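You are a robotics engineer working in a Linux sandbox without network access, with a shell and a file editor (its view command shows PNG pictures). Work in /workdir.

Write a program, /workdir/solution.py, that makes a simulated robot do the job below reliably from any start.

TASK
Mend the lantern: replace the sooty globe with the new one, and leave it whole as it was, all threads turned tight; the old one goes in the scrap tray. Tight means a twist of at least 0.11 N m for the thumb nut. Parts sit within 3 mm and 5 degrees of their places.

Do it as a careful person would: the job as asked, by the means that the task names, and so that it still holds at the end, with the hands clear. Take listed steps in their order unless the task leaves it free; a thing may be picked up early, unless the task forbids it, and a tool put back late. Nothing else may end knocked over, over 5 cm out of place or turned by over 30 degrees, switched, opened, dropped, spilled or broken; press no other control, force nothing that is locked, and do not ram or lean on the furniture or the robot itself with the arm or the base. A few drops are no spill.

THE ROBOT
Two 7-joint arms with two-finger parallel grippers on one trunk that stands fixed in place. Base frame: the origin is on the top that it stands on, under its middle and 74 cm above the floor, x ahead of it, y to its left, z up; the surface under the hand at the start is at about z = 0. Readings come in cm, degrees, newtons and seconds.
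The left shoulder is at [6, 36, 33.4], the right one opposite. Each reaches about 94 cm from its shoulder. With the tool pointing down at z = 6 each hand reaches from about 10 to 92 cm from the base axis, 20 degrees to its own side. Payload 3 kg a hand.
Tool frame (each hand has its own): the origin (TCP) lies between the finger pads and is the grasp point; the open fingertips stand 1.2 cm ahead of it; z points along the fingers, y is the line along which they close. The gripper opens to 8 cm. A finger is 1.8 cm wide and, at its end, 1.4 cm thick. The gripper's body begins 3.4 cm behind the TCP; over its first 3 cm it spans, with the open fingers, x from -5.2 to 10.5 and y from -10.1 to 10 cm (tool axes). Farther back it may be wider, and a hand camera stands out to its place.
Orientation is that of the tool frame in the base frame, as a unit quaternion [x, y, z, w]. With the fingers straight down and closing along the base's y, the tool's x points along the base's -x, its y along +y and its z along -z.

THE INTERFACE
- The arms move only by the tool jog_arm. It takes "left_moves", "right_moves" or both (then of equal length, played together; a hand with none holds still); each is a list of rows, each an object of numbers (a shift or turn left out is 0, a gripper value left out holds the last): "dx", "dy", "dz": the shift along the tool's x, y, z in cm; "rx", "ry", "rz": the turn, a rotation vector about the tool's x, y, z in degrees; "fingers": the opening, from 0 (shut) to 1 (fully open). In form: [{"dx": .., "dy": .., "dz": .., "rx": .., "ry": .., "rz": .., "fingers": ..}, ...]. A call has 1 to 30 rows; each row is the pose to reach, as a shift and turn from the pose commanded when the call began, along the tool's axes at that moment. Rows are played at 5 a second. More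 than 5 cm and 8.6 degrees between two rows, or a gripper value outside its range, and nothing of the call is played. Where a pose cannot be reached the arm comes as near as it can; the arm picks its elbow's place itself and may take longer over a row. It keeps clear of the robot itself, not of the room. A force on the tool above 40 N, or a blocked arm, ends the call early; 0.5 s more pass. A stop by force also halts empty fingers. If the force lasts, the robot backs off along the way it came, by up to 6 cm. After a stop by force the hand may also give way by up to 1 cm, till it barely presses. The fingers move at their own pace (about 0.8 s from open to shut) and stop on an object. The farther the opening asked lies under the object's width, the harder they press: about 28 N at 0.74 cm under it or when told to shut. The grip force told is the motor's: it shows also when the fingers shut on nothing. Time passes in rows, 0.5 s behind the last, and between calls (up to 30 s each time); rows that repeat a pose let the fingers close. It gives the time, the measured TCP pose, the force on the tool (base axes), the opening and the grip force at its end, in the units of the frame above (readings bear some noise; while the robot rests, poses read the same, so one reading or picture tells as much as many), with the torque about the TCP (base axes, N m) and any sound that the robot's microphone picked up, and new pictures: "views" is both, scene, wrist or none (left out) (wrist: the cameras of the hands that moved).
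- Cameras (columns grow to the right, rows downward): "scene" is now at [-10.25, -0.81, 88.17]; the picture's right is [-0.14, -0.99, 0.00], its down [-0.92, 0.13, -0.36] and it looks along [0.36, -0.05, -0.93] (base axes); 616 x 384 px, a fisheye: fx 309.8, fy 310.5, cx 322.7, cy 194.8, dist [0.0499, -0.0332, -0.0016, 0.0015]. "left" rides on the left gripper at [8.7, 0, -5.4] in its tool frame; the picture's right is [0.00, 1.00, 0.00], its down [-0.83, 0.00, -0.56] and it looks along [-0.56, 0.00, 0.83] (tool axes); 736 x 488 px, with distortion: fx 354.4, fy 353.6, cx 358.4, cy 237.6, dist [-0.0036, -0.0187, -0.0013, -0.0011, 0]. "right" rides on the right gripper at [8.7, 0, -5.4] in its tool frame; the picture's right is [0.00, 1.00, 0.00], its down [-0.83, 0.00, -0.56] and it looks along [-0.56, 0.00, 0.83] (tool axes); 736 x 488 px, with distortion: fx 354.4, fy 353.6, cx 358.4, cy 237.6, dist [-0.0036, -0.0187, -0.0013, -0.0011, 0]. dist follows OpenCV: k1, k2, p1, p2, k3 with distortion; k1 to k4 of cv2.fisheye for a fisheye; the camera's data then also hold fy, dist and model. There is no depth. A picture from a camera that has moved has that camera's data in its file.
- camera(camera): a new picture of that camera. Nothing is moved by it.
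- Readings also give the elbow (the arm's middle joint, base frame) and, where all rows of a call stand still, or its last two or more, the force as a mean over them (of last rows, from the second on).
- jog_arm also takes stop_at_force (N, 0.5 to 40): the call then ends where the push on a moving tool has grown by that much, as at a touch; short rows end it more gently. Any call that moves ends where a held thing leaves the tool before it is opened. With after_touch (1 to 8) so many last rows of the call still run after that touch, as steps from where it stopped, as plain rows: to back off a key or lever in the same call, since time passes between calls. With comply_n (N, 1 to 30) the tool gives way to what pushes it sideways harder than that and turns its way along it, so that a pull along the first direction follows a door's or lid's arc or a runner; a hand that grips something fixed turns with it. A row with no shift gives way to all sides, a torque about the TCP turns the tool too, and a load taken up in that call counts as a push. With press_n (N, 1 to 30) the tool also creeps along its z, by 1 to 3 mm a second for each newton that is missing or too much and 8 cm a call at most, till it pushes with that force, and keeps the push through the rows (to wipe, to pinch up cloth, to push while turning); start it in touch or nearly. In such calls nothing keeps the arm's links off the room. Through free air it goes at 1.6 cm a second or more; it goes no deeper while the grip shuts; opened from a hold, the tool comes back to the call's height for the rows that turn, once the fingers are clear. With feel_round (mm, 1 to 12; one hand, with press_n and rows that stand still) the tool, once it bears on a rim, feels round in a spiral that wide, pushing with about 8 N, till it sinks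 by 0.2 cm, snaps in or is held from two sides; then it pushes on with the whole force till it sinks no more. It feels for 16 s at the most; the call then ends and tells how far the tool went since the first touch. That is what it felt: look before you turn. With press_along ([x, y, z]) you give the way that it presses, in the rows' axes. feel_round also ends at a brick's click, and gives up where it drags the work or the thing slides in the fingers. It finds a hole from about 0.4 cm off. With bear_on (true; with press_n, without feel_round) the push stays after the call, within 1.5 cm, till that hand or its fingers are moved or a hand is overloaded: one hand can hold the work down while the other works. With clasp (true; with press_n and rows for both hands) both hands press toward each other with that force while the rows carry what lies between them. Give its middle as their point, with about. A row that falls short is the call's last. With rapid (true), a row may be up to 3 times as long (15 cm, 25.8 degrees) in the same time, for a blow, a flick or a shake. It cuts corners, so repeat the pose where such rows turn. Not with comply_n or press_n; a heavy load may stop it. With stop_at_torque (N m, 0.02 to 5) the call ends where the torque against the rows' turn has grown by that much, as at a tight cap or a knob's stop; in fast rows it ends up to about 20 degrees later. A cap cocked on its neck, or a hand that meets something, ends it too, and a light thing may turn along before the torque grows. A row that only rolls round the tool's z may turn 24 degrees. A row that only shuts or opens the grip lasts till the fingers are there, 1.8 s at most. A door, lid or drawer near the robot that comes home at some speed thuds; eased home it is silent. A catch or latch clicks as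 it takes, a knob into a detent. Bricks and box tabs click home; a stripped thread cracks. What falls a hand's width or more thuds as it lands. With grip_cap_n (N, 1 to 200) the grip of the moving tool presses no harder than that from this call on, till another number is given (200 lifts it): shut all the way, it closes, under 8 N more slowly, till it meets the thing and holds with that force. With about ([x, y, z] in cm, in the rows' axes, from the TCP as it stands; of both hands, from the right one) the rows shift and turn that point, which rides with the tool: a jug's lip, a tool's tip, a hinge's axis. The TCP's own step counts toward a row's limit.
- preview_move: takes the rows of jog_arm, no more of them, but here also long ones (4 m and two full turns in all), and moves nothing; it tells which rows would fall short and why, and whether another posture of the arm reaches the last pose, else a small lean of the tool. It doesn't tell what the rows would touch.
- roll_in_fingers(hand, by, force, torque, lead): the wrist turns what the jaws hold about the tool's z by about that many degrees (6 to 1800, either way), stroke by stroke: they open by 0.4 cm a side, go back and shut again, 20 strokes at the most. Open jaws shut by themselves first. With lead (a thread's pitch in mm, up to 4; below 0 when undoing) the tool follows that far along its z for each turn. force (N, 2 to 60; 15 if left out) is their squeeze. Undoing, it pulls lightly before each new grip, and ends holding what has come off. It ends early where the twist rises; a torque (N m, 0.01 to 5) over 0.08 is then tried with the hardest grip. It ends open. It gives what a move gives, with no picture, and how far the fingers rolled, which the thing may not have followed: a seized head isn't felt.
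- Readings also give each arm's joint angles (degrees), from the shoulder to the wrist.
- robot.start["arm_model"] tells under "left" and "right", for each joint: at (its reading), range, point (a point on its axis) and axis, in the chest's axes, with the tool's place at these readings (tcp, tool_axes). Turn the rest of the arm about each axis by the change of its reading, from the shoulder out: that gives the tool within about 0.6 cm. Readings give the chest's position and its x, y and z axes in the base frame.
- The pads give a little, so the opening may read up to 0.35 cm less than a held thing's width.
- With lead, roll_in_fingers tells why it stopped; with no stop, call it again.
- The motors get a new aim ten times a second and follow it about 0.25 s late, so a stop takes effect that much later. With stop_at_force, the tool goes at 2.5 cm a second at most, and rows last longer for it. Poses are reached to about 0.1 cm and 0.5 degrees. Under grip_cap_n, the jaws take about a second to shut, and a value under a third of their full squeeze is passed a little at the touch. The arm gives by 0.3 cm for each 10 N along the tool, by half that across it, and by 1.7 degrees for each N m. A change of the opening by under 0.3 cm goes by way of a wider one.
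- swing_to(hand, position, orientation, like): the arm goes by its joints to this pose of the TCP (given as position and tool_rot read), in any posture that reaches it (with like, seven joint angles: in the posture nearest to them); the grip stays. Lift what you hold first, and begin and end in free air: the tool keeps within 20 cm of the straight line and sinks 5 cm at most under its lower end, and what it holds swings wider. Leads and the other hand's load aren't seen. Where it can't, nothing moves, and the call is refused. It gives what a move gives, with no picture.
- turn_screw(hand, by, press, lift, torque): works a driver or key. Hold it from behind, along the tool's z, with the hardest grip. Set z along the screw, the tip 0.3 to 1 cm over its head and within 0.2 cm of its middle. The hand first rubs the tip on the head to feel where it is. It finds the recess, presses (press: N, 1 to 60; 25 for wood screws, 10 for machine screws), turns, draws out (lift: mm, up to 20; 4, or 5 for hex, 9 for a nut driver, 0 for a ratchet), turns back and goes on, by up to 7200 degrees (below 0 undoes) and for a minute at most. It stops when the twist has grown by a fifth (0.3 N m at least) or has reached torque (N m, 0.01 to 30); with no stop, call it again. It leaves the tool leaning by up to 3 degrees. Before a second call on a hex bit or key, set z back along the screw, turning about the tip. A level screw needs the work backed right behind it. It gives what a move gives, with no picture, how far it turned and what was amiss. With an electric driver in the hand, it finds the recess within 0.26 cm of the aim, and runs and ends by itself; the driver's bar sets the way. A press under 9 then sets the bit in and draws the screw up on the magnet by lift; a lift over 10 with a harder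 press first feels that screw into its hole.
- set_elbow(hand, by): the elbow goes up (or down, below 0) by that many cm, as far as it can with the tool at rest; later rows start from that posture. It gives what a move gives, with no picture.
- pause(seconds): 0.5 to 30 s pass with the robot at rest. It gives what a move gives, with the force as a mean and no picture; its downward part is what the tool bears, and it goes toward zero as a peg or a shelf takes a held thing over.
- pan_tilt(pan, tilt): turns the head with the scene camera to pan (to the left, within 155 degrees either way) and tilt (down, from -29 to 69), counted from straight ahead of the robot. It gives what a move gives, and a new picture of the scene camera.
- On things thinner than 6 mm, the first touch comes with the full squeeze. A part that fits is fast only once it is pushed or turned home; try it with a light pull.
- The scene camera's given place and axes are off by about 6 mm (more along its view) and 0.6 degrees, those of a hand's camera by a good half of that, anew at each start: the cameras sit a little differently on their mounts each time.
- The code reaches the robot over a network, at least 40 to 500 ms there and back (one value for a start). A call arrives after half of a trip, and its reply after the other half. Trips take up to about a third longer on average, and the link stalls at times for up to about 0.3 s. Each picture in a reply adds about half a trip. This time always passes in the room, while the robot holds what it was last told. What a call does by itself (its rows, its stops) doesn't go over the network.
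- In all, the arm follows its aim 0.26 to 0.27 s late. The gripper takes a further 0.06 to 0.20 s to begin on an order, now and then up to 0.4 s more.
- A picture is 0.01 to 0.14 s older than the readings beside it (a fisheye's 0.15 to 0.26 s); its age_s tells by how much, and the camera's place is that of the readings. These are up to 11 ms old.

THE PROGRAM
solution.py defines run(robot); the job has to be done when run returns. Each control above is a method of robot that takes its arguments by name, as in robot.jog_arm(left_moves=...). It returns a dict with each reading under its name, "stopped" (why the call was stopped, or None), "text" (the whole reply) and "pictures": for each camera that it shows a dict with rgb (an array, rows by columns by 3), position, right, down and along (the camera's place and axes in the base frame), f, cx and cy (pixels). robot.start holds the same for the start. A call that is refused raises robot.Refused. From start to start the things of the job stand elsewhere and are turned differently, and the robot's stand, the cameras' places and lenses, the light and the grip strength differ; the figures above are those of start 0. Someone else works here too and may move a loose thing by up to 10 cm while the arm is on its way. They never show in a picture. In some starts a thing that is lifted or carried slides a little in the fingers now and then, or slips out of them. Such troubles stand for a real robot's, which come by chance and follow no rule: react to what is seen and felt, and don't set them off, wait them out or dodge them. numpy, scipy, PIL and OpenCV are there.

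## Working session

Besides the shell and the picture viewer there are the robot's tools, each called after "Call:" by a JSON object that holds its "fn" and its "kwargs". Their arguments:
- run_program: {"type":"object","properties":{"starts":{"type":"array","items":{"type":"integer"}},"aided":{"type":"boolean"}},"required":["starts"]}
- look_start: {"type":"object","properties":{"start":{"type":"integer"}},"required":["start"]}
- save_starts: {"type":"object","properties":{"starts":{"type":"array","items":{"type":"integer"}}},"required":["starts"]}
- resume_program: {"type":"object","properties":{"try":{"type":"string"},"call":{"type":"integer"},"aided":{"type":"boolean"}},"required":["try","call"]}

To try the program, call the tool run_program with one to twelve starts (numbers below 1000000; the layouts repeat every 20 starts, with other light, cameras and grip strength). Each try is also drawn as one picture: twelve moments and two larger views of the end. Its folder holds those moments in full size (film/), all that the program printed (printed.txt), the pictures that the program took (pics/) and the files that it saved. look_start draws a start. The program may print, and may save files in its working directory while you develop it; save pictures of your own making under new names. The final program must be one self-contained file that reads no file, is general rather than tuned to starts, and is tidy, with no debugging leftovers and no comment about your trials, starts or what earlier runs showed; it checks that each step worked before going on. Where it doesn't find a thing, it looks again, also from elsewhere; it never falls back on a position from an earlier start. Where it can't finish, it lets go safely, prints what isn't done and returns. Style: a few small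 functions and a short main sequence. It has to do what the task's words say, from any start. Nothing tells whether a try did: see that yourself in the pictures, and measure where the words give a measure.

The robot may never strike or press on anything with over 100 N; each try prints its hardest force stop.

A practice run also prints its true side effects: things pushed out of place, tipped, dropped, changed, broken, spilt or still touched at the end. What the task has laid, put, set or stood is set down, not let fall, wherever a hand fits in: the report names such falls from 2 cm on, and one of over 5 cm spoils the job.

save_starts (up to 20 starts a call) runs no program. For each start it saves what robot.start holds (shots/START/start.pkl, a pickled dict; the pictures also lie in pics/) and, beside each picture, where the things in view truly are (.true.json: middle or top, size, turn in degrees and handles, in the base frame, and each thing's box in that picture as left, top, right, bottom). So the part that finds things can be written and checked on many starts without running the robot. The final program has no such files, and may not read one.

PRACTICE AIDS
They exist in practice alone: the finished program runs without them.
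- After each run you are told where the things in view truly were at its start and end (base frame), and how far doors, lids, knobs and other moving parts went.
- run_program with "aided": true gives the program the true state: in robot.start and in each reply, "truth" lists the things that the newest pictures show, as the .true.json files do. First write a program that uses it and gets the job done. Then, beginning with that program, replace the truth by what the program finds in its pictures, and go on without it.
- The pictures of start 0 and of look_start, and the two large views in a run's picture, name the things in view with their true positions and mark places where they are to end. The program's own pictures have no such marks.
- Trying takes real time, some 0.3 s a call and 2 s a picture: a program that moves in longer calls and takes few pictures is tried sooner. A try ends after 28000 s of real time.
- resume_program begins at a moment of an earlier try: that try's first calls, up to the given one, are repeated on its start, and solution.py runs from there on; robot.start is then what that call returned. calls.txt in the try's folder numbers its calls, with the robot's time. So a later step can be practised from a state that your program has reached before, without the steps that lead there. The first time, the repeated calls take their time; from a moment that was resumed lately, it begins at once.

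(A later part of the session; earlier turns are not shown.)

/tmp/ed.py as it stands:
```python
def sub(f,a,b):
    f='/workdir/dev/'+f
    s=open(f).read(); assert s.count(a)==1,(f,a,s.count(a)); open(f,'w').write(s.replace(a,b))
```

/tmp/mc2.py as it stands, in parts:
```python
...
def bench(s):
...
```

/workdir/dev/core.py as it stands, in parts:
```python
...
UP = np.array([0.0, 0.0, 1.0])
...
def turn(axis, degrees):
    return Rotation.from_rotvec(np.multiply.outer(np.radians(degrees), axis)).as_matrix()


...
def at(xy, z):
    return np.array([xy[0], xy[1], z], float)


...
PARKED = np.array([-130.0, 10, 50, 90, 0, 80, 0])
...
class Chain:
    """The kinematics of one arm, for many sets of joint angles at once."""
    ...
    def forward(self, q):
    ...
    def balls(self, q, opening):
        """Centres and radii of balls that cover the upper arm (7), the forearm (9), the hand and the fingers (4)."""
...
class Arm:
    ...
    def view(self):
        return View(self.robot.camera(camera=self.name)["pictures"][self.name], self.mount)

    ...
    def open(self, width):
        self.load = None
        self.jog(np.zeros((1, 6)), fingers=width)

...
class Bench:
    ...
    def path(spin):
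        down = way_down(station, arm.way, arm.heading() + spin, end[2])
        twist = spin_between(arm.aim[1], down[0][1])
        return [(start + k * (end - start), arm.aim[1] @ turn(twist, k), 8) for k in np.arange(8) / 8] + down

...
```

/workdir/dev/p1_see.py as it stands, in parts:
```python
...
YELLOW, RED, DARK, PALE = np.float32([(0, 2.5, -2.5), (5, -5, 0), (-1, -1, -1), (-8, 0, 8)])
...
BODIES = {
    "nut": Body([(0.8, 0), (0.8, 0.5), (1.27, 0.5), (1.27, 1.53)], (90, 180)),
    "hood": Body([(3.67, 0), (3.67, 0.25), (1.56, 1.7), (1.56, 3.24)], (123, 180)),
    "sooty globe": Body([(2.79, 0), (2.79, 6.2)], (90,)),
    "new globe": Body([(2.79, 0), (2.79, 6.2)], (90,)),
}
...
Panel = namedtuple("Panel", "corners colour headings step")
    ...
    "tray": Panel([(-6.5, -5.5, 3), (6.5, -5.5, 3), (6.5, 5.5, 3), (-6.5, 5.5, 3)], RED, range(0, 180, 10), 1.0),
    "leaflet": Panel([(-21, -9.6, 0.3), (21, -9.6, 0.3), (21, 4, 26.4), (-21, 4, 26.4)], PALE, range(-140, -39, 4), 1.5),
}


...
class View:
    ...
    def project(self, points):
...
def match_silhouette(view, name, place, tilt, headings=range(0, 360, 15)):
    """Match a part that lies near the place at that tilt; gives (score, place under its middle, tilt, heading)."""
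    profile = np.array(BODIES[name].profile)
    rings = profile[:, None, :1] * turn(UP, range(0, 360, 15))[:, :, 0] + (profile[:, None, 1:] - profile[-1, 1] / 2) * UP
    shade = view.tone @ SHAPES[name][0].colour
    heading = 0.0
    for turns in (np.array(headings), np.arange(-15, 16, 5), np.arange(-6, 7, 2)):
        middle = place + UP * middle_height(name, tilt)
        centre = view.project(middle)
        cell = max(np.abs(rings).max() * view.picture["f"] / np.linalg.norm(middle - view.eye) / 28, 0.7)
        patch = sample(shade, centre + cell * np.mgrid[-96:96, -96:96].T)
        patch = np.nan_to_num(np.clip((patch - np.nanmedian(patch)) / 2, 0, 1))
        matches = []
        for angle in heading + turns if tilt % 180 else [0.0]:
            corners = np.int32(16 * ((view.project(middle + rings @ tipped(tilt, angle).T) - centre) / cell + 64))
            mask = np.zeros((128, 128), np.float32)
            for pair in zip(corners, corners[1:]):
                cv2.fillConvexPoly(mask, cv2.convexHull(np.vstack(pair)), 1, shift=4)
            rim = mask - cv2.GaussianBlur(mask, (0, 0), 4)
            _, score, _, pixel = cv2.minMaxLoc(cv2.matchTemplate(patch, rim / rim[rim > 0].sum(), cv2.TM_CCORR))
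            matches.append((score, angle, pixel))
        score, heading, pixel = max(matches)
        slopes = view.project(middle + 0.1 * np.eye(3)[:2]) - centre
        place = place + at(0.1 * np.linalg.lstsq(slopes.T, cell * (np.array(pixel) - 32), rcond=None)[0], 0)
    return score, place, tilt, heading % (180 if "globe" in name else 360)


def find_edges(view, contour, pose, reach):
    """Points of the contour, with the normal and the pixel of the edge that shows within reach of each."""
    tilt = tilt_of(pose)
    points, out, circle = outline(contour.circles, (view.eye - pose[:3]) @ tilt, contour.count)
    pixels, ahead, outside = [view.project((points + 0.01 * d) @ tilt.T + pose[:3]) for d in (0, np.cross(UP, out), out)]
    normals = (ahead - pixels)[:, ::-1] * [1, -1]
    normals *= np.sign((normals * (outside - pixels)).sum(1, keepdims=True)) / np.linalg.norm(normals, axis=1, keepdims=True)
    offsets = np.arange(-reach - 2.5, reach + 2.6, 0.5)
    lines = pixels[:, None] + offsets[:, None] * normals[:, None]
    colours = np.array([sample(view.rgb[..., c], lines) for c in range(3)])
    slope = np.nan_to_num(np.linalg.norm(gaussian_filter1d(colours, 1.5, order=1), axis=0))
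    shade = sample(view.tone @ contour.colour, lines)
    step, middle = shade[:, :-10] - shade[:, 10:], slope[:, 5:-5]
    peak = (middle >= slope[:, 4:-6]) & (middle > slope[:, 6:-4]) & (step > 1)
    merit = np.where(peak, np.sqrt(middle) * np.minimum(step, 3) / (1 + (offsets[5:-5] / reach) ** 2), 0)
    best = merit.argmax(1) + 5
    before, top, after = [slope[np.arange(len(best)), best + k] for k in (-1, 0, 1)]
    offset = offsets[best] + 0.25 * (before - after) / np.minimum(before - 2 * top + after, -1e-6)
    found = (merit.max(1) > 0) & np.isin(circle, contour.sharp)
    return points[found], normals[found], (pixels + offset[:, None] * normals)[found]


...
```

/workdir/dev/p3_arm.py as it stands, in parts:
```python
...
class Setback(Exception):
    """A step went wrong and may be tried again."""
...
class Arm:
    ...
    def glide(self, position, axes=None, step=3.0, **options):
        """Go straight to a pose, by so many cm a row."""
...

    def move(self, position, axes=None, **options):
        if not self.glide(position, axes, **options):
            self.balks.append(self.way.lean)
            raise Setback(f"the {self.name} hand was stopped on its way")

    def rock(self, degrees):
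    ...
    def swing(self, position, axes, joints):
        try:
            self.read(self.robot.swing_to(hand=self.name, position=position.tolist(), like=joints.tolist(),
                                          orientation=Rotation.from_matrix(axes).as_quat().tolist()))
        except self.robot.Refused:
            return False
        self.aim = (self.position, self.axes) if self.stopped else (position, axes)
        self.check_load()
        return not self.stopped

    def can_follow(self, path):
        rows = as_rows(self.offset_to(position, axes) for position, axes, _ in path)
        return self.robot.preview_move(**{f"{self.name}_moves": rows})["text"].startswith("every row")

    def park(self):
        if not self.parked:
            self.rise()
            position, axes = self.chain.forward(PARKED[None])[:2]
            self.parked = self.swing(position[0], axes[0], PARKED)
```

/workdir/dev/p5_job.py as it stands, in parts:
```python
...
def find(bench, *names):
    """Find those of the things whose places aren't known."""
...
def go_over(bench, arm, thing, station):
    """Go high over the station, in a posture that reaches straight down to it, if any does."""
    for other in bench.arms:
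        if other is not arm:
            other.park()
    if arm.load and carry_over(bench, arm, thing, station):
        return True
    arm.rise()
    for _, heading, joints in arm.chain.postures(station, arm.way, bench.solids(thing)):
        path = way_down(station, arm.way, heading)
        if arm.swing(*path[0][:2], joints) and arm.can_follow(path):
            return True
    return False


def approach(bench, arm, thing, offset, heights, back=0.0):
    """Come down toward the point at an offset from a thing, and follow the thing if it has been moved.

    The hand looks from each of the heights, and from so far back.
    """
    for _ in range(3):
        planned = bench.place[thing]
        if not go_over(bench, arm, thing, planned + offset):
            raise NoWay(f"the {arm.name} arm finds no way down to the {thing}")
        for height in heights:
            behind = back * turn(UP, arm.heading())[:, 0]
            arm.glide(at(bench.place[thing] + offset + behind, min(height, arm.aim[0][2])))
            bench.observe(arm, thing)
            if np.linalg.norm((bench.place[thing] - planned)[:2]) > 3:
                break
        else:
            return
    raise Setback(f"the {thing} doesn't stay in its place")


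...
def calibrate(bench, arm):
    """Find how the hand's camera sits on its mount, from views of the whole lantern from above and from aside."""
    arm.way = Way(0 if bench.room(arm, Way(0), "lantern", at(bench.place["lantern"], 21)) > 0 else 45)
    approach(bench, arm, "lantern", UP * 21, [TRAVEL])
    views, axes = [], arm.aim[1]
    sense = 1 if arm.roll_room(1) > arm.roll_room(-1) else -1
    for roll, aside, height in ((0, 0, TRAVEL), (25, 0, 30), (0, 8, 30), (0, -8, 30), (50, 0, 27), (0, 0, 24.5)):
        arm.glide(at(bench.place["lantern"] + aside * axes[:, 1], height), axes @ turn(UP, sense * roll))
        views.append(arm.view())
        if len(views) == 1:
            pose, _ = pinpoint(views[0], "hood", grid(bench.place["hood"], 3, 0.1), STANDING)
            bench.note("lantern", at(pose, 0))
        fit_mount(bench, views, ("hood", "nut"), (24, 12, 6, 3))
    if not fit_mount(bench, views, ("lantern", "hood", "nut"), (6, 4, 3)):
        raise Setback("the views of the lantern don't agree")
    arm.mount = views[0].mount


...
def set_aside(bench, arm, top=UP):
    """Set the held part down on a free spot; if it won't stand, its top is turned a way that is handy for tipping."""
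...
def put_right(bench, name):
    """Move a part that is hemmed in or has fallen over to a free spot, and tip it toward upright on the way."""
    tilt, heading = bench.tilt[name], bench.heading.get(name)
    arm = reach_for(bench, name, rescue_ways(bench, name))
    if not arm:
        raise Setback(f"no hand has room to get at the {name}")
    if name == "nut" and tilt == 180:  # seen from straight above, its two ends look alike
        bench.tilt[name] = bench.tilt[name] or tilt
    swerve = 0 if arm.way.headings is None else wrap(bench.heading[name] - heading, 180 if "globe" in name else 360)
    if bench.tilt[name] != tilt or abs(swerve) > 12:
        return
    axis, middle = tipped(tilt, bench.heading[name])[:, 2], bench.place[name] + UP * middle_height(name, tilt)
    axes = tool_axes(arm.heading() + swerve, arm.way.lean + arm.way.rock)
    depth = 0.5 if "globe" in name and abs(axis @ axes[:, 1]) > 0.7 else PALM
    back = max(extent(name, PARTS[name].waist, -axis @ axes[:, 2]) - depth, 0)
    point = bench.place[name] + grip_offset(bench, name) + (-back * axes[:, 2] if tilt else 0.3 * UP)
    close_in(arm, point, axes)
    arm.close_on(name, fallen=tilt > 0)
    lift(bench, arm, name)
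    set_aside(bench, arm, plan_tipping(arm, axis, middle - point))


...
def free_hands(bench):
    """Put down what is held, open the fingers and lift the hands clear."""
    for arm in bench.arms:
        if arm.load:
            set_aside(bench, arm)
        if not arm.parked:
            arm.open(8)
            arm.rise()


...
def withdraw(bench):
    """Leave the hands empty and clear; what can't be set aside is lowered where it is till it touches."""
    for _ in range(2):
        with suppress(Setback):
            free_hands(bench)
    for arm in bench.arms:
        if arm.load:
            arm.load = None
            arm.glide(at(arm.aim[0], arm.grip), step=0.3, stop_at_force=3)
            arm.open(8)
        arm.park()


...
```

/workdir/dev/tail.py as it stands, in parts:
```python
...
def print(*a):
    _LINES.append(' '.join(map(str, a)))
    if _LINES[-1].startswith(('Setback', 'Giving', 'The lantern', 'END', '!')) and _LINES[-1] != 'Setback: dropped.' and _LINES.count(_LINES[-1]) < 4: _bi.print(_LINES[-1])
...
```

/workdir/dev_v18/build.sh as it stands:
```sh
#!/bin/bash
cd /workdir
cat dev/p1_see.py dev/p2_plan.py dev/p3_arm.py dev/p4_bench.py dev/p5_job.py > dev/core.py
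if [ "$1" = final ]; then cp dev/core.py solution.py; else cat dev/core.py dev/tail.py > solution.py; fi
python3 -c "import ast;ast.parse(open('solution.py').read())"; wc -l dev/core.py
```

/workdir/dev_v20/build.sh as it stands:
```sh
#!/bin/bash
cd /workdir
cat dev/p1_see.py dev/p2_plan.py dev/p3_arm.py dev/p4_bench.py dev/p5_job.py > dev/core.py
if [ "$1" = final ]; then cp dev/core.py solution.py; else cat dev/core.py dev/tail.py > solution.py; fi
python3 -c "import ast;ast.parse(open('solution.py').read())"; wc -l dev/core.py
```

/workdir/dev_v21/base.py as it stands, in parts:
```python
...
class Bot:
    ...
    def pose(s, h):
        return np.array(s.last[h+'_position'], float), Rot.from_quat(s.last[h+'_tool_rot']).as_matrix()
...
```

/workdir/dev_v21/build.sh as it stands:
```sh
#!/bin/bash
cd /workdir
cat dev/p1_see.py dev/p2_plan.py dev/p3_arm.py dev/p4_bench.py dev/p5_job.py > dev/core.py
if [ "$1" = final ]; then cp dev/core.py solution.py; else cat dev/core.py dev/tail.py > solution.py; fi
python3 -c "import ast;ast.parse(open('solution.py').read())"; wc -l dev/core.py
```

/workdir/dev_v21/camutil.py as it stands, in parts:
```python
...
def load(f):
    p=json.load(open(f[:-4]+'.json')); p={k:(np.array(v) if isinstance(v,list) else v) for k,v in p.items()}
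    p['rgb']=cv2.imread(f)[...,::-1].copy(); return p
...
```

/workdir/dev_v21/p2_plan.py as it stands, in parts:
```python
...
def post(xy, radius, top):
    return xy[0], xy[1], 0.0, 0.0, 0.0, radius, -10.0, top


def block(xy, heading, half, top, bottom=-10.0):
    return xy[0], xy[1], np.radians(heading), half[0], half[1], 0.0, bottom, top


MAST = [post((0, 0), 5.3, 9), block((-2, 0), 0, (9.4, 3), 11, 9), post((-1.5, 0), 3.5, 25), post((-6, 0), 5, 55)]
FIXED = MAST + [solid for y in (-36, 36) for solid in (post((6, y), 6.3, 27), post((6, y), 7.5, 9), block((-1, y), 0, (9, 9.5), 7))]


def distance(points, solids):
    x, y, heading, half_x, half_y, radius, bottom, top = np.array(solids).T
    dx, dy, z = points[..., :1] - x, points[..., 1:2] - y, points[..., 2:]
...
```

View /workdir/start0/pics/000_scene.png

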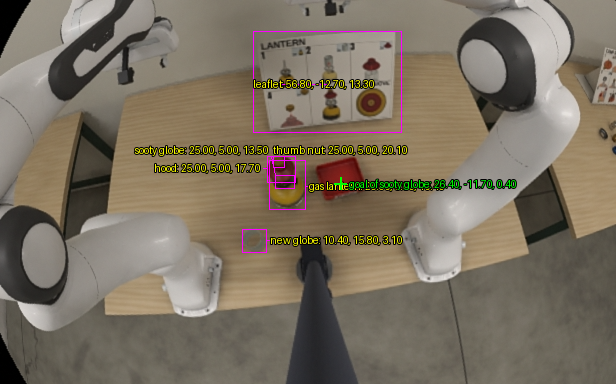

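```bash
cd /workdir; dev/build.sh; cat > /tmp/wall2.py <<'EOF'
import pickle,sys,glob,numpy as np
sys.path.insert(0,'dev')
from core import *
np.set_printoptions(suppress=True,precision=0)
rows=[]
for d in sys.argv[1:]:
    L=pickle.load(open(d+'/log.pkl','rb')); last={}
    C={n:Chain(L['model']['arm_model'][n],np.array(L['model']['chest position'])) for n in ('left','right')}
    for n in C: last[n]=C[n].zero
    for m in L['moves']:
        n=m[1]
        if m[2]=='swing_to':
            q=np.linspace(last[n],m[4],25); c,r=C[n].balls(q,8); x=(c[...,0]+r).max(1)
            t=C[n].forward(q)[0]; u=(t[-1]-t[0]); u/=np.linalg.norm(u)+1e-9; dev=np.linalg.norm(np.cross(t-t[0],u),axis=1).max()
            rows.append((x.max(),d[-7:],m[0],n,m[3][0],dev,t[0],t[-1],x[0],x[-1],last[n],m[4]))
        last[n]=m[4]
rows.sort(key=lambda r:-r[0])
for r in rows[:14]: print(round(r[0]),r[1:5],'dev',round(r[5]),r[6],r[7],round(r[8]),round(r[9]))
print(len(rows), np.percentile([r[5] for r in rows],[50,90,100]), np.percentile([r[0] for r in rows],[50,75,90,100]))
c=C['left']; print(c.forward(PARKED[None])[0], c.forward(PARKED[None])[2][0,3])
pickle.dump((rows,C),open('/tmp/swings.pkl','wb'))
EOF
OMP_NUM_THREADS=1 python3 /tmp/wall2.py runs/022_* runs/023_*
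```

```text
1251 dev/core.py
84 ('start23', 261, 'right', 'swing') dev 53 [29. 35. 36.] [ 14. -96.  48.] 41 23
84 ('start55', 487, 'right', 'swing') dev 42 [47. 22. 36.] [ 14. -96.  48.] 59 23
81 ('start55', 25, 'right', 'swing') dev 42 [ 14. -96.  47.] [47. 21. 36.] 23 57
78 ('start23', 239, 'right', 'swing') dev 48 [ 14. -96.  48.] [26. 23. 36.] 23 37
78 ('start41', 2, 'right', 'swing') dev 34 [58.  9. 36.] [ 14. -96.  48.] 64 23
78 ('start41', 437, 'right', 'swing') dev 45 [30. 21. 36.] [ 14. -96.  47.] 42 23
77 ('start17', 295, 'right', 'swing') dev 40 [ 14. -96.  47.] [28. 10. 36.] 23 41
77 ('start45', 440, 'right', 'swing') dev 49 [22. 22. 36.] [ 14. -96.  47.] 32 23
77 ('start42', 261, 'right', 'swing') dev 45 [ 14. -96.  47.] [32. 20. 36.] 23 39
77 ('start51', 285, 'right', 'swing') dev 35 [ 14. -96.  47.] [50.  8. 36.] 23 60
76 ('start32', 227, 'right', 'swing') dev 34 [ 14. -96.  47.] [50.  5. 36.] 23 58
76 ('start32', 429, 'right', 'swing') dev 49 [21. 21. 36.] [ 14. -96.  47.] 30 23
76 ('start32', 168, 'right', 'swing') dev 33 [50.  5. 36.] [ 14. -96.  47.] 58 23
76 ('_start6', 445, 'right', 'swing') dev 48 [22. 20. 36.] [ 14. -96.  48.] 31 23
363 [14. 40. 53.] [57. 66. 72. 84.]
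[[14. 96. 48.]] [ 4. 48. 64.]
```

```bash
cd /workdir; cat dev/t_plan2.py; cat dev/t_survey.py; python3 - <<'EOF'
import json,glob
for s in range(20):
    T=json.load(open(glob.glob(f'shots/{s}/pics/*scene*.true.json')[0]))
    T=T if isinstance(T,list) else T.get('things',T)
    d={o['name']:o for o in T}
    f=lambda n:[round(v) for v in (d[n].get('centre') or d[n].get('top'))[:2]] if n in d else None
    print(s,*[(n[:7],f(n)) for n in ('leaflet','gas lantern','scrap tray','new globe')], d.get('leaflet',{}).get('yaw'))
EOF
```

```text
import sys,pickle,json,time
sys.path.insert(0,'dev')
from kin import *
FL={11:([60,-25],-90),12:([55,-15],-90)}
def postures2(chain, xy, low, lean, solids, other, slant, top=TRAVEL):
    q, headings = seeds(chain, xy, np.arange(0, 360, 10.0))
    axes = tool_axes(headings, lean)
    score = np.full(len(q), 6.0); why=np.zeros(len(q))
    back=np.stack([np.cos(np.radians(headings)),np.sin(np.radians(headings)),0*headings],1)*np.sign(lean)
    for k, z in enumerate(np.linspace(low, top, int((top - low) / 3) + 2)):
        P=np.array([*xy, z])+back*slant*max(0,z-low-8)
        q, solved = chain.solve(q, P, axes, 25 if k == 0 else 4)
        margin = np.minimum(q - chain.low, chain.high - q)
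        margin[:, 3] = np.minimum(chain.high[3] - q[:, 3], (q[:, 3] - 30))*2
        s=np.minimum(margin.min(1) / 4, clearance(chain, q, solids, other))
        why[s<score]=z
        score = np.minimum(score, s)
        score[~solved] = -10
    score -= (np.abs(q[:, 2]) + np.abs(q[:, 4])) / 200
    order = np.argsort(-score)
    return score[order], headings[order], q[order], why[order]
for s in (0,2,3,12,13):
    d=pickle.load(open(f'shots/{s}/start.pkl','rb'))
    o={x['name']:x for x in json.load(open(f'shots/{s}/pics/000_scene.true.json'))['things']}
    g=lambda n:np.array((o[n].get('centre') or o[n].get('top'))[:2])
    L,G,T=g('gas lantern'),g('new globe'),g('scrap tray')
    leaf=leaflet_solids(g('leaflet'),o['leaflet']['yaw']) if 'leaflet' in o else leaflet_solids(*FL[s])
    tray=[block(T,o['scrap tray']['yaw'],(6.5,5.5),3)]; globe=[post(G,2.8,6.2)]
    ch={h:Chain(d['arm_model'][h],np.array(d['chest position'])) for h in ('left','right')}
    for h,oh in (('left','right'),('right','left')):
        other=ch[oh].balls(PARKED[None])
        for slant in (0,0.4,0.8):
            line=f'{s} {h} slant {slant}: '
            for lean in (45,60,75,-45,0):
                sc,hd,q,why=postures2(ch[h],G,5.2,lean,leaf+tray+lantern_solids(L,True),other,slant)
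                line+=f'lean{lean} {sc[0]:5.1f}@{hd[0]:3.0f} z{why[0]:2.0f}  '
            print(line)
import sys; sys.path.insert(0,'/tmp')
from core12 import *
import pickle, json, time
np.set_printoptions(suppress=True, precision=2, linewidth=200)
def second(places,sc,best,d):
    m=np.linalg.norm(places-places[best],axis=1)>d
    return sc[m].max(), places[m][sc[m].argmax()][:2]
def hidden(v,P,solids):
    lift=np.arange(2,28,2.0)[:,None]
    rays=P[:,None]+(v.eye-P)[:,None]*lift/(v.eye[2]-P[:,None,2:])
    return distance(rays,solids).min(1)<=0
for s in range(20):
    st=pickle.load(open(f'shots/{s}/start.pkl','rb')); v=View(st['pictures']['scene'])
    T={o['name']:o for o in json.load(open(f'shots/{s}/pics/000_scene.true.json'))['things']}
    t0=time.time(); line=f'{s:2d}'
    P=grid((55,-10,0),24,1.5); sc,h=scan_panel(v,'leaflet',P); b=sc.argmax(); yaw=h[b]; back=turn(UP,yaw)[:,1]
    solids=FIXED+[block(P[b]+back*k/2,yaw,(21,9.7-k/2),top) for k,top in ((0,9),(4.5,18),(9,26.5))]
    for n,tn in (('lantern','gas lantern'),('new globe','new globe')):
        P=grid((40,0,0),45,0.6); sc=scan_round(v,n,P,0.7); sc[hidden(v,P,solids)]=0; b=sc.argmax(); o=T.get(tn)
        e=P[b,:2]-np.array(o['centre'])[:2] if o else np.zeros(2)+99
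        s2=second(P,sc,b,6)
        line+=f' | {n} {sc[b]:.2f}/{s2[0]:.2f} {s2[1]} e{e}'
        solids=solids+[post(P[b],5.5,7.5),post(P[b],3.7,19)]
    print(line,'%.1f'%(time.time()-t0))
0 ('leaflet', [57, -13]) ('gas lan', [25, 5]) ('scrap t', [26, -12]) ('new glo', [10, 16]) -91.0
1 ('leaflet', [57, 5]) ('gas lan', [30, 20]) ('scrap t', [20, 4]) ('new glo', [33, 36]) -111.0
2 ('leaflet', [54, -29]) ('gas lan', [36, 3]) ('scrap t', [20, -5]) ('new glo', [20, 10]) -107.0
3 ('leaflet', [44, 4]) ('gas lan', [16, 16]) ('scrap t', [19, -7]) ('new glo', [18, 29]) -83.0
4 ('leaflet', [59, -12]) ('gas lan', [27, 16]) ('scrap t', [21, 0]) ('new glo', [42, 28]) -104.0
5 ('leaflet', [60, -5]) ('gas lan', [22, 22]) ('scrap t', [13, 0]) ('new glo', [29, 35]) -93.0
6 ('leaflet', [55, -17]) ('gas lan', [22, 20]) ('scrap t', [32, -10]) ('new glo', [51, 18]) -97.0
7 ('leaflet', [64, -21]) ('gas lan', [24, 10]) ('scrap t', [33, -16]) ('new glo', [37, 14]) -91.0
8 ('leaflet', [62, -22]) ('gas lan', [39, 1]) ('scrap t', [21, -10]) ('new glo', [30, 19]) -93.0
9 ('leaflet', [59, -21]) ('gas lan', [22, -6]) ('scrap t', [28, -27]) ('new glo', [27, 12]) -92.0
10 ('leaflet', [51, -21]) ('gas lan', [22, -4]) ('scrap t', [26, -25]) ('new glo', [22, 13]) -81.0
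11 ('leaflet', None) ('gas lan', [31, 10]) ('scrap t', [21, -13]) ('new glo', [28, 27]) None
12 ('leaflet', None) ('gas lan', [21, 20]) ('scrap t', [20, -9]) ('new glo', [9, 7]) None
13 ('leaflet', [60, -22]) ('gas lan', [35, 3]) ('scrap t', [23, -16]) ('new glo', [25, 19]) -97.0
14 ('leaflet', [60, -25]) ('gas lan', [37, 1]) ('scrap t', [20, -23]) ('new glo', [26, 24]) -102.0
15 ('leaflet', [59, -20]) ('gas lan', [47, 21]) ('scrap t', [25, 15]) ('new glo', [33, 39]) -74.0
16 ('leaflet', [53, -8]) ('gas lan', [29, 6]) ('scrap t', [20, -16]) ('new glo', [42, 27]) -101.0
17 ('leaflet', [62, -15]) ('gas lan', [38, -5]) ('scrap t', [21, -20]) ('new glo', [14, 19]) -85.0
18 ('leaflet', [52, -29]) ('gas lan', [34, 2]) ('scrap t', [26, -24]) ('new glo', [27, 27]) -89.0
19 ('leaflet', [62, -3]) ('gas lan', [18, 6]) ('scrap t', [33, -13]) ('new glo', [25, 21]) -89.0
```

```bash
cd /workdir; rm -rf dev_v22; cp -r dev dev_v22; cd dev; cat /tmp/ed.py; python3 - <<'EOF'
import sys; sys.path.insert(0,'/tmp'); from ed import sub
sub('p2_plan.py','''MAST = [post((0, 0), 5.3, 9), block((-2, 0), 0, (9.4, 3), 11, 9), post((-1.5, 0), 3.5, 25), post((-6, 0), 5, 55)]
FIXED = MAST + [solid for y in (-36, 36) for solid in (post((6, y), 6.3, 27), post((6, y), 7.5, 9), block((-1, y), 0, (9, 9.5), 7))]
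''','''MAST = [post((0, 0), 5.3, 9), block((-2, 0), 0, (9.4, 3), 11, 9), post((-1.5, 0), 3.5, 25), post((-6, 0), 5, 55)]
ARM_BASES = [solid for y in (-36, 36)
             for solid in (post((6, y), 6.3, 27), post((6, y), 7.5, 9), block((-1, y), 0, (9, 9.5), 7))]
BEYOND_TABLE = block((122, 0), 0, (50, 300), 200)
FIXED = MAST + ARM_BASES + [BEYOND_TABLE]
''')
sub('p3_arm.py','''    def move(self, position, axes=None, **options):
        if not self.glide(position, axes, **options):
            self.balks.append(self.way.lean)
            raise Setback(f"the {self.name} hand was stopped on its way")
''','''    def balk(self):
        self.balks.append(self.way.lean)
        raise Setback(f"the {self.name} hand was stopped on its way")

    def move(self, position, axes=None, **options):
        """Glide to a pose that has to be reached."""
        if not self.glide(position, axes, **options):
            self.balk()

    def move_toward(self, position, axes=None):
        """Glide as near to a pose as the arm reaches, through what has to be free air."""
        if not self.glide(position, axes) and self.stopped:
            self.balk()
''')
sub('p3_arm.py','''        except self.robot.Refused:
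            return False
        self.aim''','''        except self.robot.Refused:
            self.stopped = False
            return False
        self.aim''')
sub('p5_job.py','''        if arm.swing(*path[0][:2], joints) and arm.can_follow(path):
            return True
    return False
''','''        if arm.swing(*path[0][:2], joints) and arm.can_follow(path):
            return True
        if arm.stopped:
            arm.balk()
    return False
''')
sub('p5_job.py','''            arm.glide(at(bench.place[thing] + offset + behind, min(height, arm.aim[0][2])))''','''            arm.move_toward(at(bench.place[thing] + offset + behind, min(height, arm.aim[0][2])))''')
sub('p5_job.py','''        arm.glide(at(bench.place["lantern"] + aside * axes[:, 1], height), axes @ turn(UP, sense * roll))''','''        arm.move_toward(at(bench.place["lantern"] + aside * axes[:, 1], height), axes @ turn(UP, sense * roll))''')
sub('p5_job.py','''    if not arm:
        raise Setback(f"no hand has room to get at the {name}")
''','''    if not arm:
        del bench.place[name]
        for idle in bench.arms:
            idle.park()
        raise Setback(f"no hand has room to get at the {name}")
''')
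sub('p5_job.py','''        if arm.load:
            set_aside(bench, arm)
        if not arm.parked:''','''        if arm.load:
            find(bench)
            set_aside(bench, arm)
        if not arm.parked:''')
sub('p5_job.py','''        with suppress(Setback):
            free_hands(bench)''','''        with suppress(Setback, LookupError):
            free_hands(bench)''')
EOF
cd ..; dev/build.sh; awk 'length>120{print FILENAME":"FNR": "length}' dev/p?_*.py
```

```text
def sub(f,a,b):
    f='/workdir/dev/'+f
    s=open(f).read(); assert s.count(a)==1,(f,a,s.count(a)); open(f,'w').write(s.replace(a,b))
1270 dev/core.py
dev/p1_see.py:42: 121
dev/p1_see.py:164: 122
dev/p1_see.py:192: 121
dev/p1_see.py:194: 125
```

```bash
cd /workdir/dev; python3 - <<'EOF'
import sys; sys.path.insert(0,'/tmp'); from ed import sub
sub('p1_see.py','''    "leaflet": Panel([(-21, -9.6, 0.3), (21, -9.6, 0.3), (21, 4, 26.4), (-21, 4, 26.4)], PALE, range(-140, -39, 4), 1.5),
''','''    "leaflet": Panel([(-21, -9.6, 0.3), (21, -9.6, 0.3), (21, 4, 26.4), (-21, 4, 26.4)], PALE,
                     range(-140, -39, 4), 1.5),
''')
sub('p1_see.py','''    profile = np.array(BODIES[name].profile)
    rings = profile[:, None, :1] * turn(UP, range(0, 360, 15))[:, :, 0] + (profile[:, None, 1:] - profile[-1, 1] / 2) * UP
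''','''    radius, height = np.array(BODIES[name].profile).T[..., None, None]
    rings = radius * turn(UP, range(0, 360, 15))[:, :, 0] + (height - height[-1] / 2) * UP
''')
sub('p1_see.py','''    pixels, ahead, outside = [view.project((points + 0.01 * d) @ tilt.T + pose[:3]) for d in (0, np.cross(UP, out), out)]
    normals = (ahead - pixels)[:, ::-1] * [1, -1]
    normals *= np.sign((normals * (outside - pixels)).sum(1, keepdims=True)) / np.linalg.norm(normals, axis=1, keepdims=True)
''','''    pixels, ahead, outside = [view.project((points + 0.01 * step) @ tilt.T + pose[:3])
                              for step in (0, np.cross(UP, out), out)]
    normals = (ahead - pixels)[:, ::-1] * [1, -1]
    normals *= (np.sign((normals * (outside - pixels)).sum(1)) / np.linalg.norm(normals, axis=1))[:, None]
''')
EOF
cd ..; dev/build.sh; awk 'length>120{print FILENAME":"FNR": "length}' dev/p?_*.py; cat /tmp/rs.py; OMP_NUM_THREADS=1 python3 /tmp/rs.py hood runs/028_start45 2>&1 | tail -5
```

```text
1272 dev/core.py
# replay sights with the current code:  rs.py name RUNDIR...
import pickle,sys,cv2,numpy as np
sys.path.insert(0,'/workdir/dev')
from core import *
np.set_printoptions(suppress=True,precision=1,linewidth=200)
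N={'nut':'thumb nut'}
pat=sys.argv[1]; tot=bad=0
for d in sys.argv[2:]:
    L=pickle.load(open(d+'/log.pkl','rb')); tilts={}
    for e in L['events']:
        if e[0]!='sight' or pat not in e[3]: continue
        _,i,mount,name,(place,heading),ok,after,score=e
        v=dict(L['views'][i]); t=v['truth'].get(N.get(name,name))
        v['rgb']=cv2.imdecode(v['rgb'],1); V=View(v,mount)
        b=Bench.__new__(Bench); b.place,b.heading,b.missed=dict(place),dict(heading),defaultdict(list); b.tilt=dict.fromkeys(PARTS,0)
        if name in b.mounted(): continue
        b.tilt[name]=tilts.get(name,0)
        if b.heading.get(name) is None: b.tilt[name]=0
        r=b.sight(V,name); tilts[name]=b.tilt[name]; tot+=1
        true=None if not t else np.array([*t['centre'][:2],t['centre'][2]-t['size'][2]/2])
        tol=1.0 if mount.any() else 4
        good=r and true is not None and np.linalg.norm((b.place[name]-true)[:2])<tol and (not mount.any() or abs(b.place[name][2]-true[2])<1)
        was=ok and true is not None and np.linalg.norm((after-true)[:2])<tol and (not mount.any() or abs(after[2]-true[2])<1)
        if not good and (true is not None or r):
            bad+=1; print(d[-11:],'v',i,v['camera'],name,r,b.place.get(name) if r else '',b.tilt[name],'true',true,t and t['tilt'],'WAS GOOD' if was else '')
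print(tot,bad)
028_start45 v 62 right hood True [8.9 3.2 0. ] 123 true [41.9 -9.2  0. ] 0 
5 1
```

Call:
{"fn": "run_program", "kwargs": {"starts": [60,61,62,63,64,65,66,67,68,69], "aided": true}}

```text
start 60: the program ran to its end; ended at 732 s after 450 calls; force stops 0; side effects: none; picture: runs/029_start60/film.png
truly, at the start (base frame, cm): gas lantern middle [25.0, 5.0, 10.4], turned -98.0 degrees; new globe middle [10.4, 15.8, 3.1], turned 119.0 degrees; hood middle [25.0, 5.0, 17.7], turned -98.0 degrees; thumb nut middle [25.0, 5.0, 20.1], turned -98.0 degrees; sooty globe middle [25.0, 5.0, 13.5], turned -98.0 degrees; scrap tray top [26.4, -11.7, 0.4], turned -83.0 degrees; leaflet middle [56.8, -12.7, 13.3], turned -91.0 degrees
truly, at the end (base frame, cm): gas lantern middle [25.3, 6.1, 10.4], turned -96.0 degrees; new globe middle [25.3, 6.1, 13.5], turned 109.0 degrees; hood middle [25.3, 6.0, 17.7], turned -130.0 degrees; thumb nut middle [25.3, 6.1, 20.0], turned 36.0 degrees; sooty globe middle [25.8, -11.9, 3.5], turned -142.0 degrees; scrap tray top [26.4, -11.7, 0.4], turned -83.0 degrees
The lantern is mended.
END clock 731.5 calls 450 views 78 cpu 51

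start 61: the program ran to its end; ended at 840 s after 452 calls; force stops 0; side effects: none; picture: runs/029_start61/film.png
truly, at the start (base frame, cm): gas lantern middle [30.2, 20.5, 10.4], turned -87.0 degrees; new globe middle [32.6, 35.6, 3.1], turned -84.0 degrees; hood middle [30.2, 20.5, 17.7], turned -87.0 degrees; thumb nut middle [30.2, 20.5, 20.1], turned -87.0 degrees; sooty globe middle [30.2, 20.5, 13.5], turned -87.0 degrees; scrap tray top [20.5, 4.0, 0.4], turned -119.0 degrees; leaflet middle [56.7, 4.7, 13.3], turned -111.0 degrees
truly, at the end (base frame, cm): gas lantern middle [30.3, 21.6, 10.4], turned -81.0 degrees; new globe middle [30.3, 21.5, 13.5], turned -92.0 degrees; hood middle [30.3, 21.6, 17.7], turned -82.0 degrees; thumb nut middle [30.3, 21.6, 20.0], turned 123.0 degrees; sooty globe middle [20.9, 3.9, 3.5], turned -73.0 degrees; scrap tray top [20.5, 4.0, 0.4], turned -119.0 degrees
The lantern is mended.
END clock 839.8 calls 452 views 77 cpu 50

start 62: the program ran to its end; ended at 735 s after 421 calls; force stops 0; side effects: none; picture: runs/029_start62/film.png
truly, at the start (base frame, cm): gas lantern middle [35.7, 2.6, 10.4], turned -96.0 degrees; new globe middle [19.8, 10.5, 3.1], turned 79.0 degrees; hood middle [35.7, 2.6, 17.7], turned -96.0 degrees; thumb nut middle [35.7, 2.6, 20.1], turned -96.0 degrees; sooty globe middle [35.7, 2.6, 13.5], turned -96.0 degrees; scrap tray top [19.6, -4.9, 0.4], turned -84.0 degrees; leaflet middle [53.8, -28.9, 13.3], turned -107.0 degrees
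truly, at the end (base frame, cm): gas lantern middle [36.5, 2.5, 10.4], turned -98.0 degrees; new globe middle [36.5, 2.4, 13.5], turned 69.0 degrees; hood middle [36.5, 2.5, 17.7], turned -112.0 degrees; thumb nut middle [36.5, 2.5, 20.0], turned 4.0 degrees; sooty globe middle [20.0, -3.8, 3.5], turned -103.0 degrees; scrap tray top [19.6, -4.9, 0.4], turned -84.0 degrees
The lantern is mended.
END clock 734.6 calls 421 views 77 cpu 48

start 63: the program ran to its end; ended at 1424 s after 725 calls; force stops 0; side effects: none; picture: runs/029_start63/film.png
truly, at the start (base frame, cm): gas lantern middle [16.1, 16.3, 10.4], turned -88.0 degrees; new globe middle [18.1, 28.7, 3.1], turned 130.0 degrees; hood middle [16.1, 16.3, 17.7], turned -88.0 degrees; thumb nut middle [16.1, 16.3, 20.1], turned -88.0 degrees; sooty globe middle [16.1, 16.3, 13.5], turned -88.0 degrees; scrap tray top [19.4, -6.8, 0.4], turned -91.0 degrees; leaflet middle [44.5, 3.9, 13.3], turned -83.0 degrees
truly, at the end (base frame, cm): gas lantern middle [15.6, 17.1, 10.4], turned -99.0 degrees; new globe middle [15.6, 17.1, 13.5], turned 125.0 degrees; hood middle [15.5, 17.1, 17.7], turned 146.0 degrees; thumb nut middle [15.6, 17.1, 20.0], turned -1.0 degrees; sooty globe middle [19.0, -7.0, 3.5], turned -84.0 degrees; scrap tray top [19.4, -6.8, 0.4], turned -91.0 degrees
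Setback: the hood is no longer between the fingers.
Setback: the hood is no longer between the fingers.
Setback: the hood doesn't come free.
Setback: the left arm finds no way down to the lantern.
The lantern is mended.
END clock 1423.8 calls 725 views 129 cpu 185

start 64: the program ran to its end; ended at 730 s after 448 calls; force stops 0; side effects: none; picture: runs/029_start64/film.png
truly, at the start (base frame, cm): gas lantern middle [26.6, 16.5, 10.4], turned -97.0 degrees; new globe middle [41.5, 27.6, 3.1], turned 26.0 degrees; hood middle [26.6, 16.5, 17.7], turned -97.0 degrees; thumb nut middle [26.6, 16.5, 20.1], turned -97.0 degrees; sooty globe middle [26.6, 16.5, 13.5], turned -97.0 degrees; scrap tray top [21.1, -0.1, 0.4], turned -91.0 degrees; leaflet middle [59.4, -11.7, 13.3], turned -104.0 degrees
truly, at the end (base frame, cm): gas lantern middle [26.4, 17.3, 10.4], turned -106.0 degrees; new globe middle [26.3, 17.3, 13.5], turned 5.0 degrees; hood middle [26.4, 17.3, 17.7], turned -122.0 degrees; thumb nut middle [26.4, 17.3, 20.0], turned 122.0 degrees; sooty globe middle [21.1, 0.1, 3.5], turned -164.0 degrees; scrap tray top [21.1, -0.1, 0.4], turned -91.0 degrees
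The lantern is mended.
END clock 729.9 calls 448 views 81 cpu 50

start 65: the program ran to its end; ended at 825 s after 436 calls; force stops 0; side effects: none; picture: runs/029_start65/film.png
truly, at the start (base frame, cm): gas lantern middle [21.7, 21.9, 10.4], turned -117.0 degrees; new globe middle [29.0, 34.9, 3.1], turned 137.0 degrees; hood middle [21.7, 21.9, 17.7], turned -117.0 degrees; thumb nut middle [21.7, 21.9, 20.1], turned -117.0 degrees; sooty globe middle [21.7, 21.9, 13.5], turned -117.0 degrees; scrap tray top [13.3, 0.1, 0.4], turned -81.0 degrees; leaflet middle [59.8, -5.2, 13.3], turned -93.0 degrees
truly, at the end (base frame, cm): gas lantern middle [21.5, 22.1, 10.4], turned -118.0 degrees; new globe middle [21.4, 22.1, 13.5], turned 131.0 degrees; hood middle [21.5, 22.1, 17.7], turned -117.0 degrees; thumb nut middle [21.5, 22.1, 20.0], turned -164.0 degrees; sooty globe middle [12.8, 0.2, 3.5], turned -113.0 degrees; scrap tray top [13.3, 0.1, 0.4], turned -81.0 degrees
The lantern is mended.
END clock 824.9 calls 436 views 78 cpu 47

start 66: the program ran to its end; ended at 702 s after 453 calls; force stops 0; side effects: none; picture: runs/029_start66/film.png
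truly, at the start (base frame, cm): gas lantern middle [22.0, 19.6, 10.4], turned -68.0 degrees; new globe middle [51.2, 17.5, 3.1], turned 146.0 degrees; hood middle [22.0, 19.6, 17.7], turned -68.0 degrees; thumb nut middle [22.0, 19.6, 20.1], turned -68.0 degrees; sooty globe middle [22.0, 19.6, 13.5], turned -68.0 degrees; scrap tray top [32.5, -9.7, 0.4], turned -97.0 degrees; leaflet middle [54.9, -16.6, 13.3], turned -97.0 degrees; scrap tray middle [32.5, -9.7, 1.5], turned -97.0 degrees
truly, at the end (base frame, cm): gas lantern middle [21.7, 21.3, 10.4], turned -80.0 degrees; new globe middle [21.7, 21.3, 13.5], turned 92.0 degrees; hood middle [21.8, 21.3, 17.7], turned -81.0 degrees; thumb nut middle [21.7, 21.3, 20.0], turned -74.0 degrees; sooty globe middle [32.0, -10.2, 3.5], turned 2.0 degrees; scrap tray top [32.5, -9.7, 0.4], turned -97.0 degrees
The lantern is mended.
END clock 701.8 calls 453 views 78 cpu 49

start 67: the program ran to its end; ended at 661 s after 424 calls; force stops 0; side effects: none; picture: runs/029_start67/film.png
truly, at the start (base frame, cm): gas lantern middle [24.2, 9.6, 10.4], turned -114.0 degrees; new globe middle [37.2, 14.1, 3.1], turned 128.0 degrees; hood middle [24.2, 9.6, 17.7], turned -114.0 degrees; thumb nut middle [24.2, 9.6, 20.1], turned -114.0 degrees; sooty globe middle [24.2, 9.6, 13.5], turned -114.0 degrees; scrap tray top [33.2, -16.5, 0.4], turned -60.0 degrees; leaflet middle [63.8, -20.8, 13.3], turned -91.0 degrees
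truly, at the end (base frame, cm): gas lantern middle [24.6, 10.0, 10.4], turned -109.0 degrees; new globe middle [24.6, 10.0, 13.5], turned 126.0 degrees; hood middle [24.5, 10.0, 17.7], turned -108.0 degrees; thumb nut middle [24.6, 10.0, 20.0], turned -33.0 degrees; sooty globe middle [33.1, -16.9, 3.5], turned -107.0 degrees; scrap tray top [33.2, -16.5, 0.4], turned -60.0 degrees
The lantern is mended.
END clock 661.3 calls 424 views 79 cpu 52

start 68: the program ran to its end; ended at 678 s after 427 calls; force stops 0; side effects: none; picture: runs/029_start68/film.png
truly, at the start (base frame, cm): gas lantern middle [39.2, 0.6, 10.4], turned -108.0 degrees; new globe middle [29.5, 19.4, 3.1], turned 5.0 degrees; hood middle [39.2, 0.6, 17.7], turned -108.0 degrees; thumb nut middle [39.2, 0.6, 20.1], turned -108.0 degrees; sooty globe middle [39.2, 0.6, 13.5], turned -108.0 degrees; scrap tray top [21.3, -10.5, 0.4], turned -56.0 degrees; leaflet middle [62.1, -21.5, 13.3], turned -93.0 degrees
truly, at the end (base frame, cm): gas lantern middle [39.7, 0.9, 10.4], turned -100.0 degrees; new globe middle [39.7, 1.0, 13.5], turned 3.0 degrees; hood middle [39.8, 0.9, 17.7], turned -98.0 degrees; thumb nut middle [39.7, 0.9, 20.0], turned -91.0 degrees; sooty globe middle [21.0, -10.0, 3.5], turned -98.0 degrees; scrap tray top [21.3, -10.5, 0.4], turned -56.0 degrees
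The lantern is mended.
END clock 677.5 calls 427 views 77 cpu 50

start 69: the program ran to its end; ended at 844 s after 447 calls; force stops 0; side effects: none; picture: runs/029_start69/film.png
truly, at the start (base frame, cm): gas lantern middle [22.1, -6.2, 10.4], turned -131.0 degrees; new globe middle [26.9, 11.9, 3.1], turned 64.0 degrees; hood middle [22.1, -6.2, 17.7], turned -131.0 degrees; thumb nut middle [22.1, -6.2, 20.1], turned -131.0 degrees; sooty globe middle [22.1, -6.2, 13.5], turned -131.0 degrees; scrap tray top [28.5, -26.9, 0.4], turned -75.0 degrees; leaflet middle [59.4, -21.5, 13.3], turned -92.0 degrees
truly, at the end (base frame, cm): gas lantern middle [22.9, -6.8, 10.4], turned -133.0 degrees; new globe middle [22.9, -6.8, 13.5], turned 57.0 degrees; hood middle [22.9, -6.8, 17.7], turned -132.0 degrees; thumb nut middle [22.9, -6.8, 20.0], turned 43.0 degrees; sooty globe middle [29.0, -27.1, 3.5], turned -141.0 degrees; scrap tray top [28.5, -26.9, 0.4], turned -75.0 degrees
Setback: the nut isn't where it was.
The lantern is mended.
END clock 844.0 calls 447 views 84 cpu 82
```

```bash
cd /workdir; grep -n "Setback" runs/029_start63/log.txt; awk '/Setback/{c++} {a[NR]=$0} END{}' runs/029_start63/log.txt; n=$(grep -n "Setback" runs/029_start63/log.txt | head -1 | cut -d: -f1); sed -n "$((n-14)),$((n+22))p" runs/029_start63/log.txt | cut -c1-190
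```

```text
333:Setback: the hood is no longer between the fingers.
530:Setback: the hood is no longer between the fingers.
672:Setback: the hood doesn't come free.
754:Setback: the left arm finds no way down to the lantern.
        fit examine v[44] hood [ 38.05 -27.88   0.     0.     0.  ] seen 0.82 err [0.05 0.02 0.  ] tilt 0 yaw -151.0
      sight v44 call 257 hood True score 1.00 [ 38.05 -27.88   0.  ] lie 0 0.0 true [ 38.  -27.9   0. ] tilt 0
258  490.7 r move_toward<approach     p[ 38.09 -27.7   21.87] F[ 0.4 -0.9 -0.9] Mz0.01 w7.96 g0.0 q7 -40 
        fit examine v[45] hood [ 38.06 -27.89   0.     0.     0.  ] seen 0.82 err [0.06 0.01 0.  ] tilt 0 yaw -151.0
      sight v45 call 259 hood True score 1.00 [ 38.06 -27.89   0.  ] lie 0 0.0 true [ 38.  -27.9   0. ] tilt 0
260  493.3 r move_toward<approach     p[ 38.22 -28.14   7.51] F[ 0.1 -0.3 -0.8] Mz-0.03 w7.96 g0.1 q7 -41 
        fit examine v[46] hood [ 38.05 -27.92   0.     0.     0.  ] seen 1.00 err [ 0.05 -0.02  0.  ] tilt 0 yaw -151.0
      sight v46 call 261 hood True score 1.00 [ 38.05 -27.92   0.  ] lie 0 0.0 true [ 38.  -27.9   0. ] tilt 0
262  495.8 r open<close_in            p[ 38.22 -28.14   7.52] F[0.  0.3 0.2] Mz-0.01 w5.58 g0.0 q7 -41 
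263  497.0 r close_in<fetch           p[ 38.03 -28.02   6.09] F[0.7 0.2 0.6] Mz-0.04 w5.58 g0.0 q7 -41 
264  499.6 r close_in<fetch           p[ 38.   -27.94   3.25] F[-0.5  0.   0.1] Mz0.05 w5.58 g0.1 q7 -41 
265  501.6 r close_on<put_on          p[ 38.01 -27.97   3.25] F[ 0.7  0.  -0.8] Mz0.0 w3.12 g19.1 q7 -41 
266  503.3 r lift<put_on              p[ 37.98 -28.08   4.24] F[ 0.   0.4 -0.4] Mz0.0 w3.12 g18.6 q7 -41 
267  507.4 r rise<go_over             p[ 38.05 -27.94  35.94] F[-1.   0.3 -0.8] Mz-0.02 w0.01 g0.1 q7 -40 heard: thud | stopped in row 12 (right hand): the held thing left the tool; the comm
Setback: the hood is no longer between the fingers.
268  509.3 r open<free_hands          p[ 38.05 -27.94  35.93] F[ 0.3 -0.3  0.3] Mz-0.01 w8.0 g0.1 q7 -40 
        fit examine v[47] lantern [15.75 16.2   0.    0.    0.  ] seen 0.31 err [-0.05 -0.3  -0.05] tilt 0 yaw -85.0
      sight v47 call 269 lantern True score 0.28 [15.75 16.2   0.  ] lie 0 0.0 true [15.8  16.5   0.05] tilt 0
      sight v47 call 269 tray True score 0.95 [20. -7.  0.] lie None 90 true [19.4 -6.8  0. ] tilt None
        fit examine v[47] hood [ 38.16 -26.28   0.     0.     0.  ] seen 0.16 err [ 1.56 -0.08 -0.6 ] tilt 123 yaw -125.0
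        match hood 0.31 [ 38.2 -26.4   0. ] 0 0.0
        match hood 0.69 [ 36.61 -26.29   0.  ] 123 147.0
        match hood 0.29 [ 38.05 -27.03   0.  ] 180 0.0
      sight v47 call 269 hood True score 0.37 [ 36.61 -26.29   0.  ] lie 123 147.0 true [ 36.6 -26.2   0.6] tilt 123
   options hood [('right', 25, 0), ('right', 50, 0), ('right', 0, 0), ('left', 0, 0), ('left', 0, -16), ('right', 0, -16)] [np.float64(3.7)]
270  514.4 r open<reach_for           p[ 38.05 -27.94  35.93] F[ 0.5 -0.6  0.6] Mz-0.02 w8.0 g0.0 q7 -40 
271  517.3 r swing<go_over            p[ 37.7  -26.95  36.01] F[-0.5 -0.1  0.2] Mz0.0 w8.0 g0.2 q7 33 
273  518.8 r move_toward<approach     p[ 37.7  -26.96  36.  ] F[-0.2  0.1  0.7] Mz-0.01 w8.0 g0.1 q7 33 
        fit examine v[48] hood [ 37.99 -27.26   0.     0.     0.  ] seen 0.17 err [ 1.39 -1.06 -0.6 ] tilt 123 yaw -125.0
        match hood 0.29 [ 38.04 -27.31   0.  ] 0 0.0
        match hood 0.69 [ 36.61 -26.11   0.  ] 123 145.0
        match hood 0.25 [ 38.03 -27.12   0.  ] 180 0.0
      sight v48 call 274 hood True score 0.33 [ 36.61 -26.11   0.  ] lie 123 145.0 true [ 36.6 -26.2   0.6] tilt 123
275  521.7 r move_toward<approach     p[ 37.7  -26.87  22.05] F[ 0.5 -0.4 -0.2] Mz0.02 w8.0 g0.0 q7 29 
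        fit examine v[49] hood [ 37.89 -27.46   0.     0.     0.  ] seen 0.14 err [ 1.29 -1.26 -0.6 ] tilt 123 yaw -125.0
        match hood 0.28 [ 38.03 -27.31   0.  ] 0 0.0
        match hood 0.71 [ 36.59 -26.1    0.  ] 123 145.0
```

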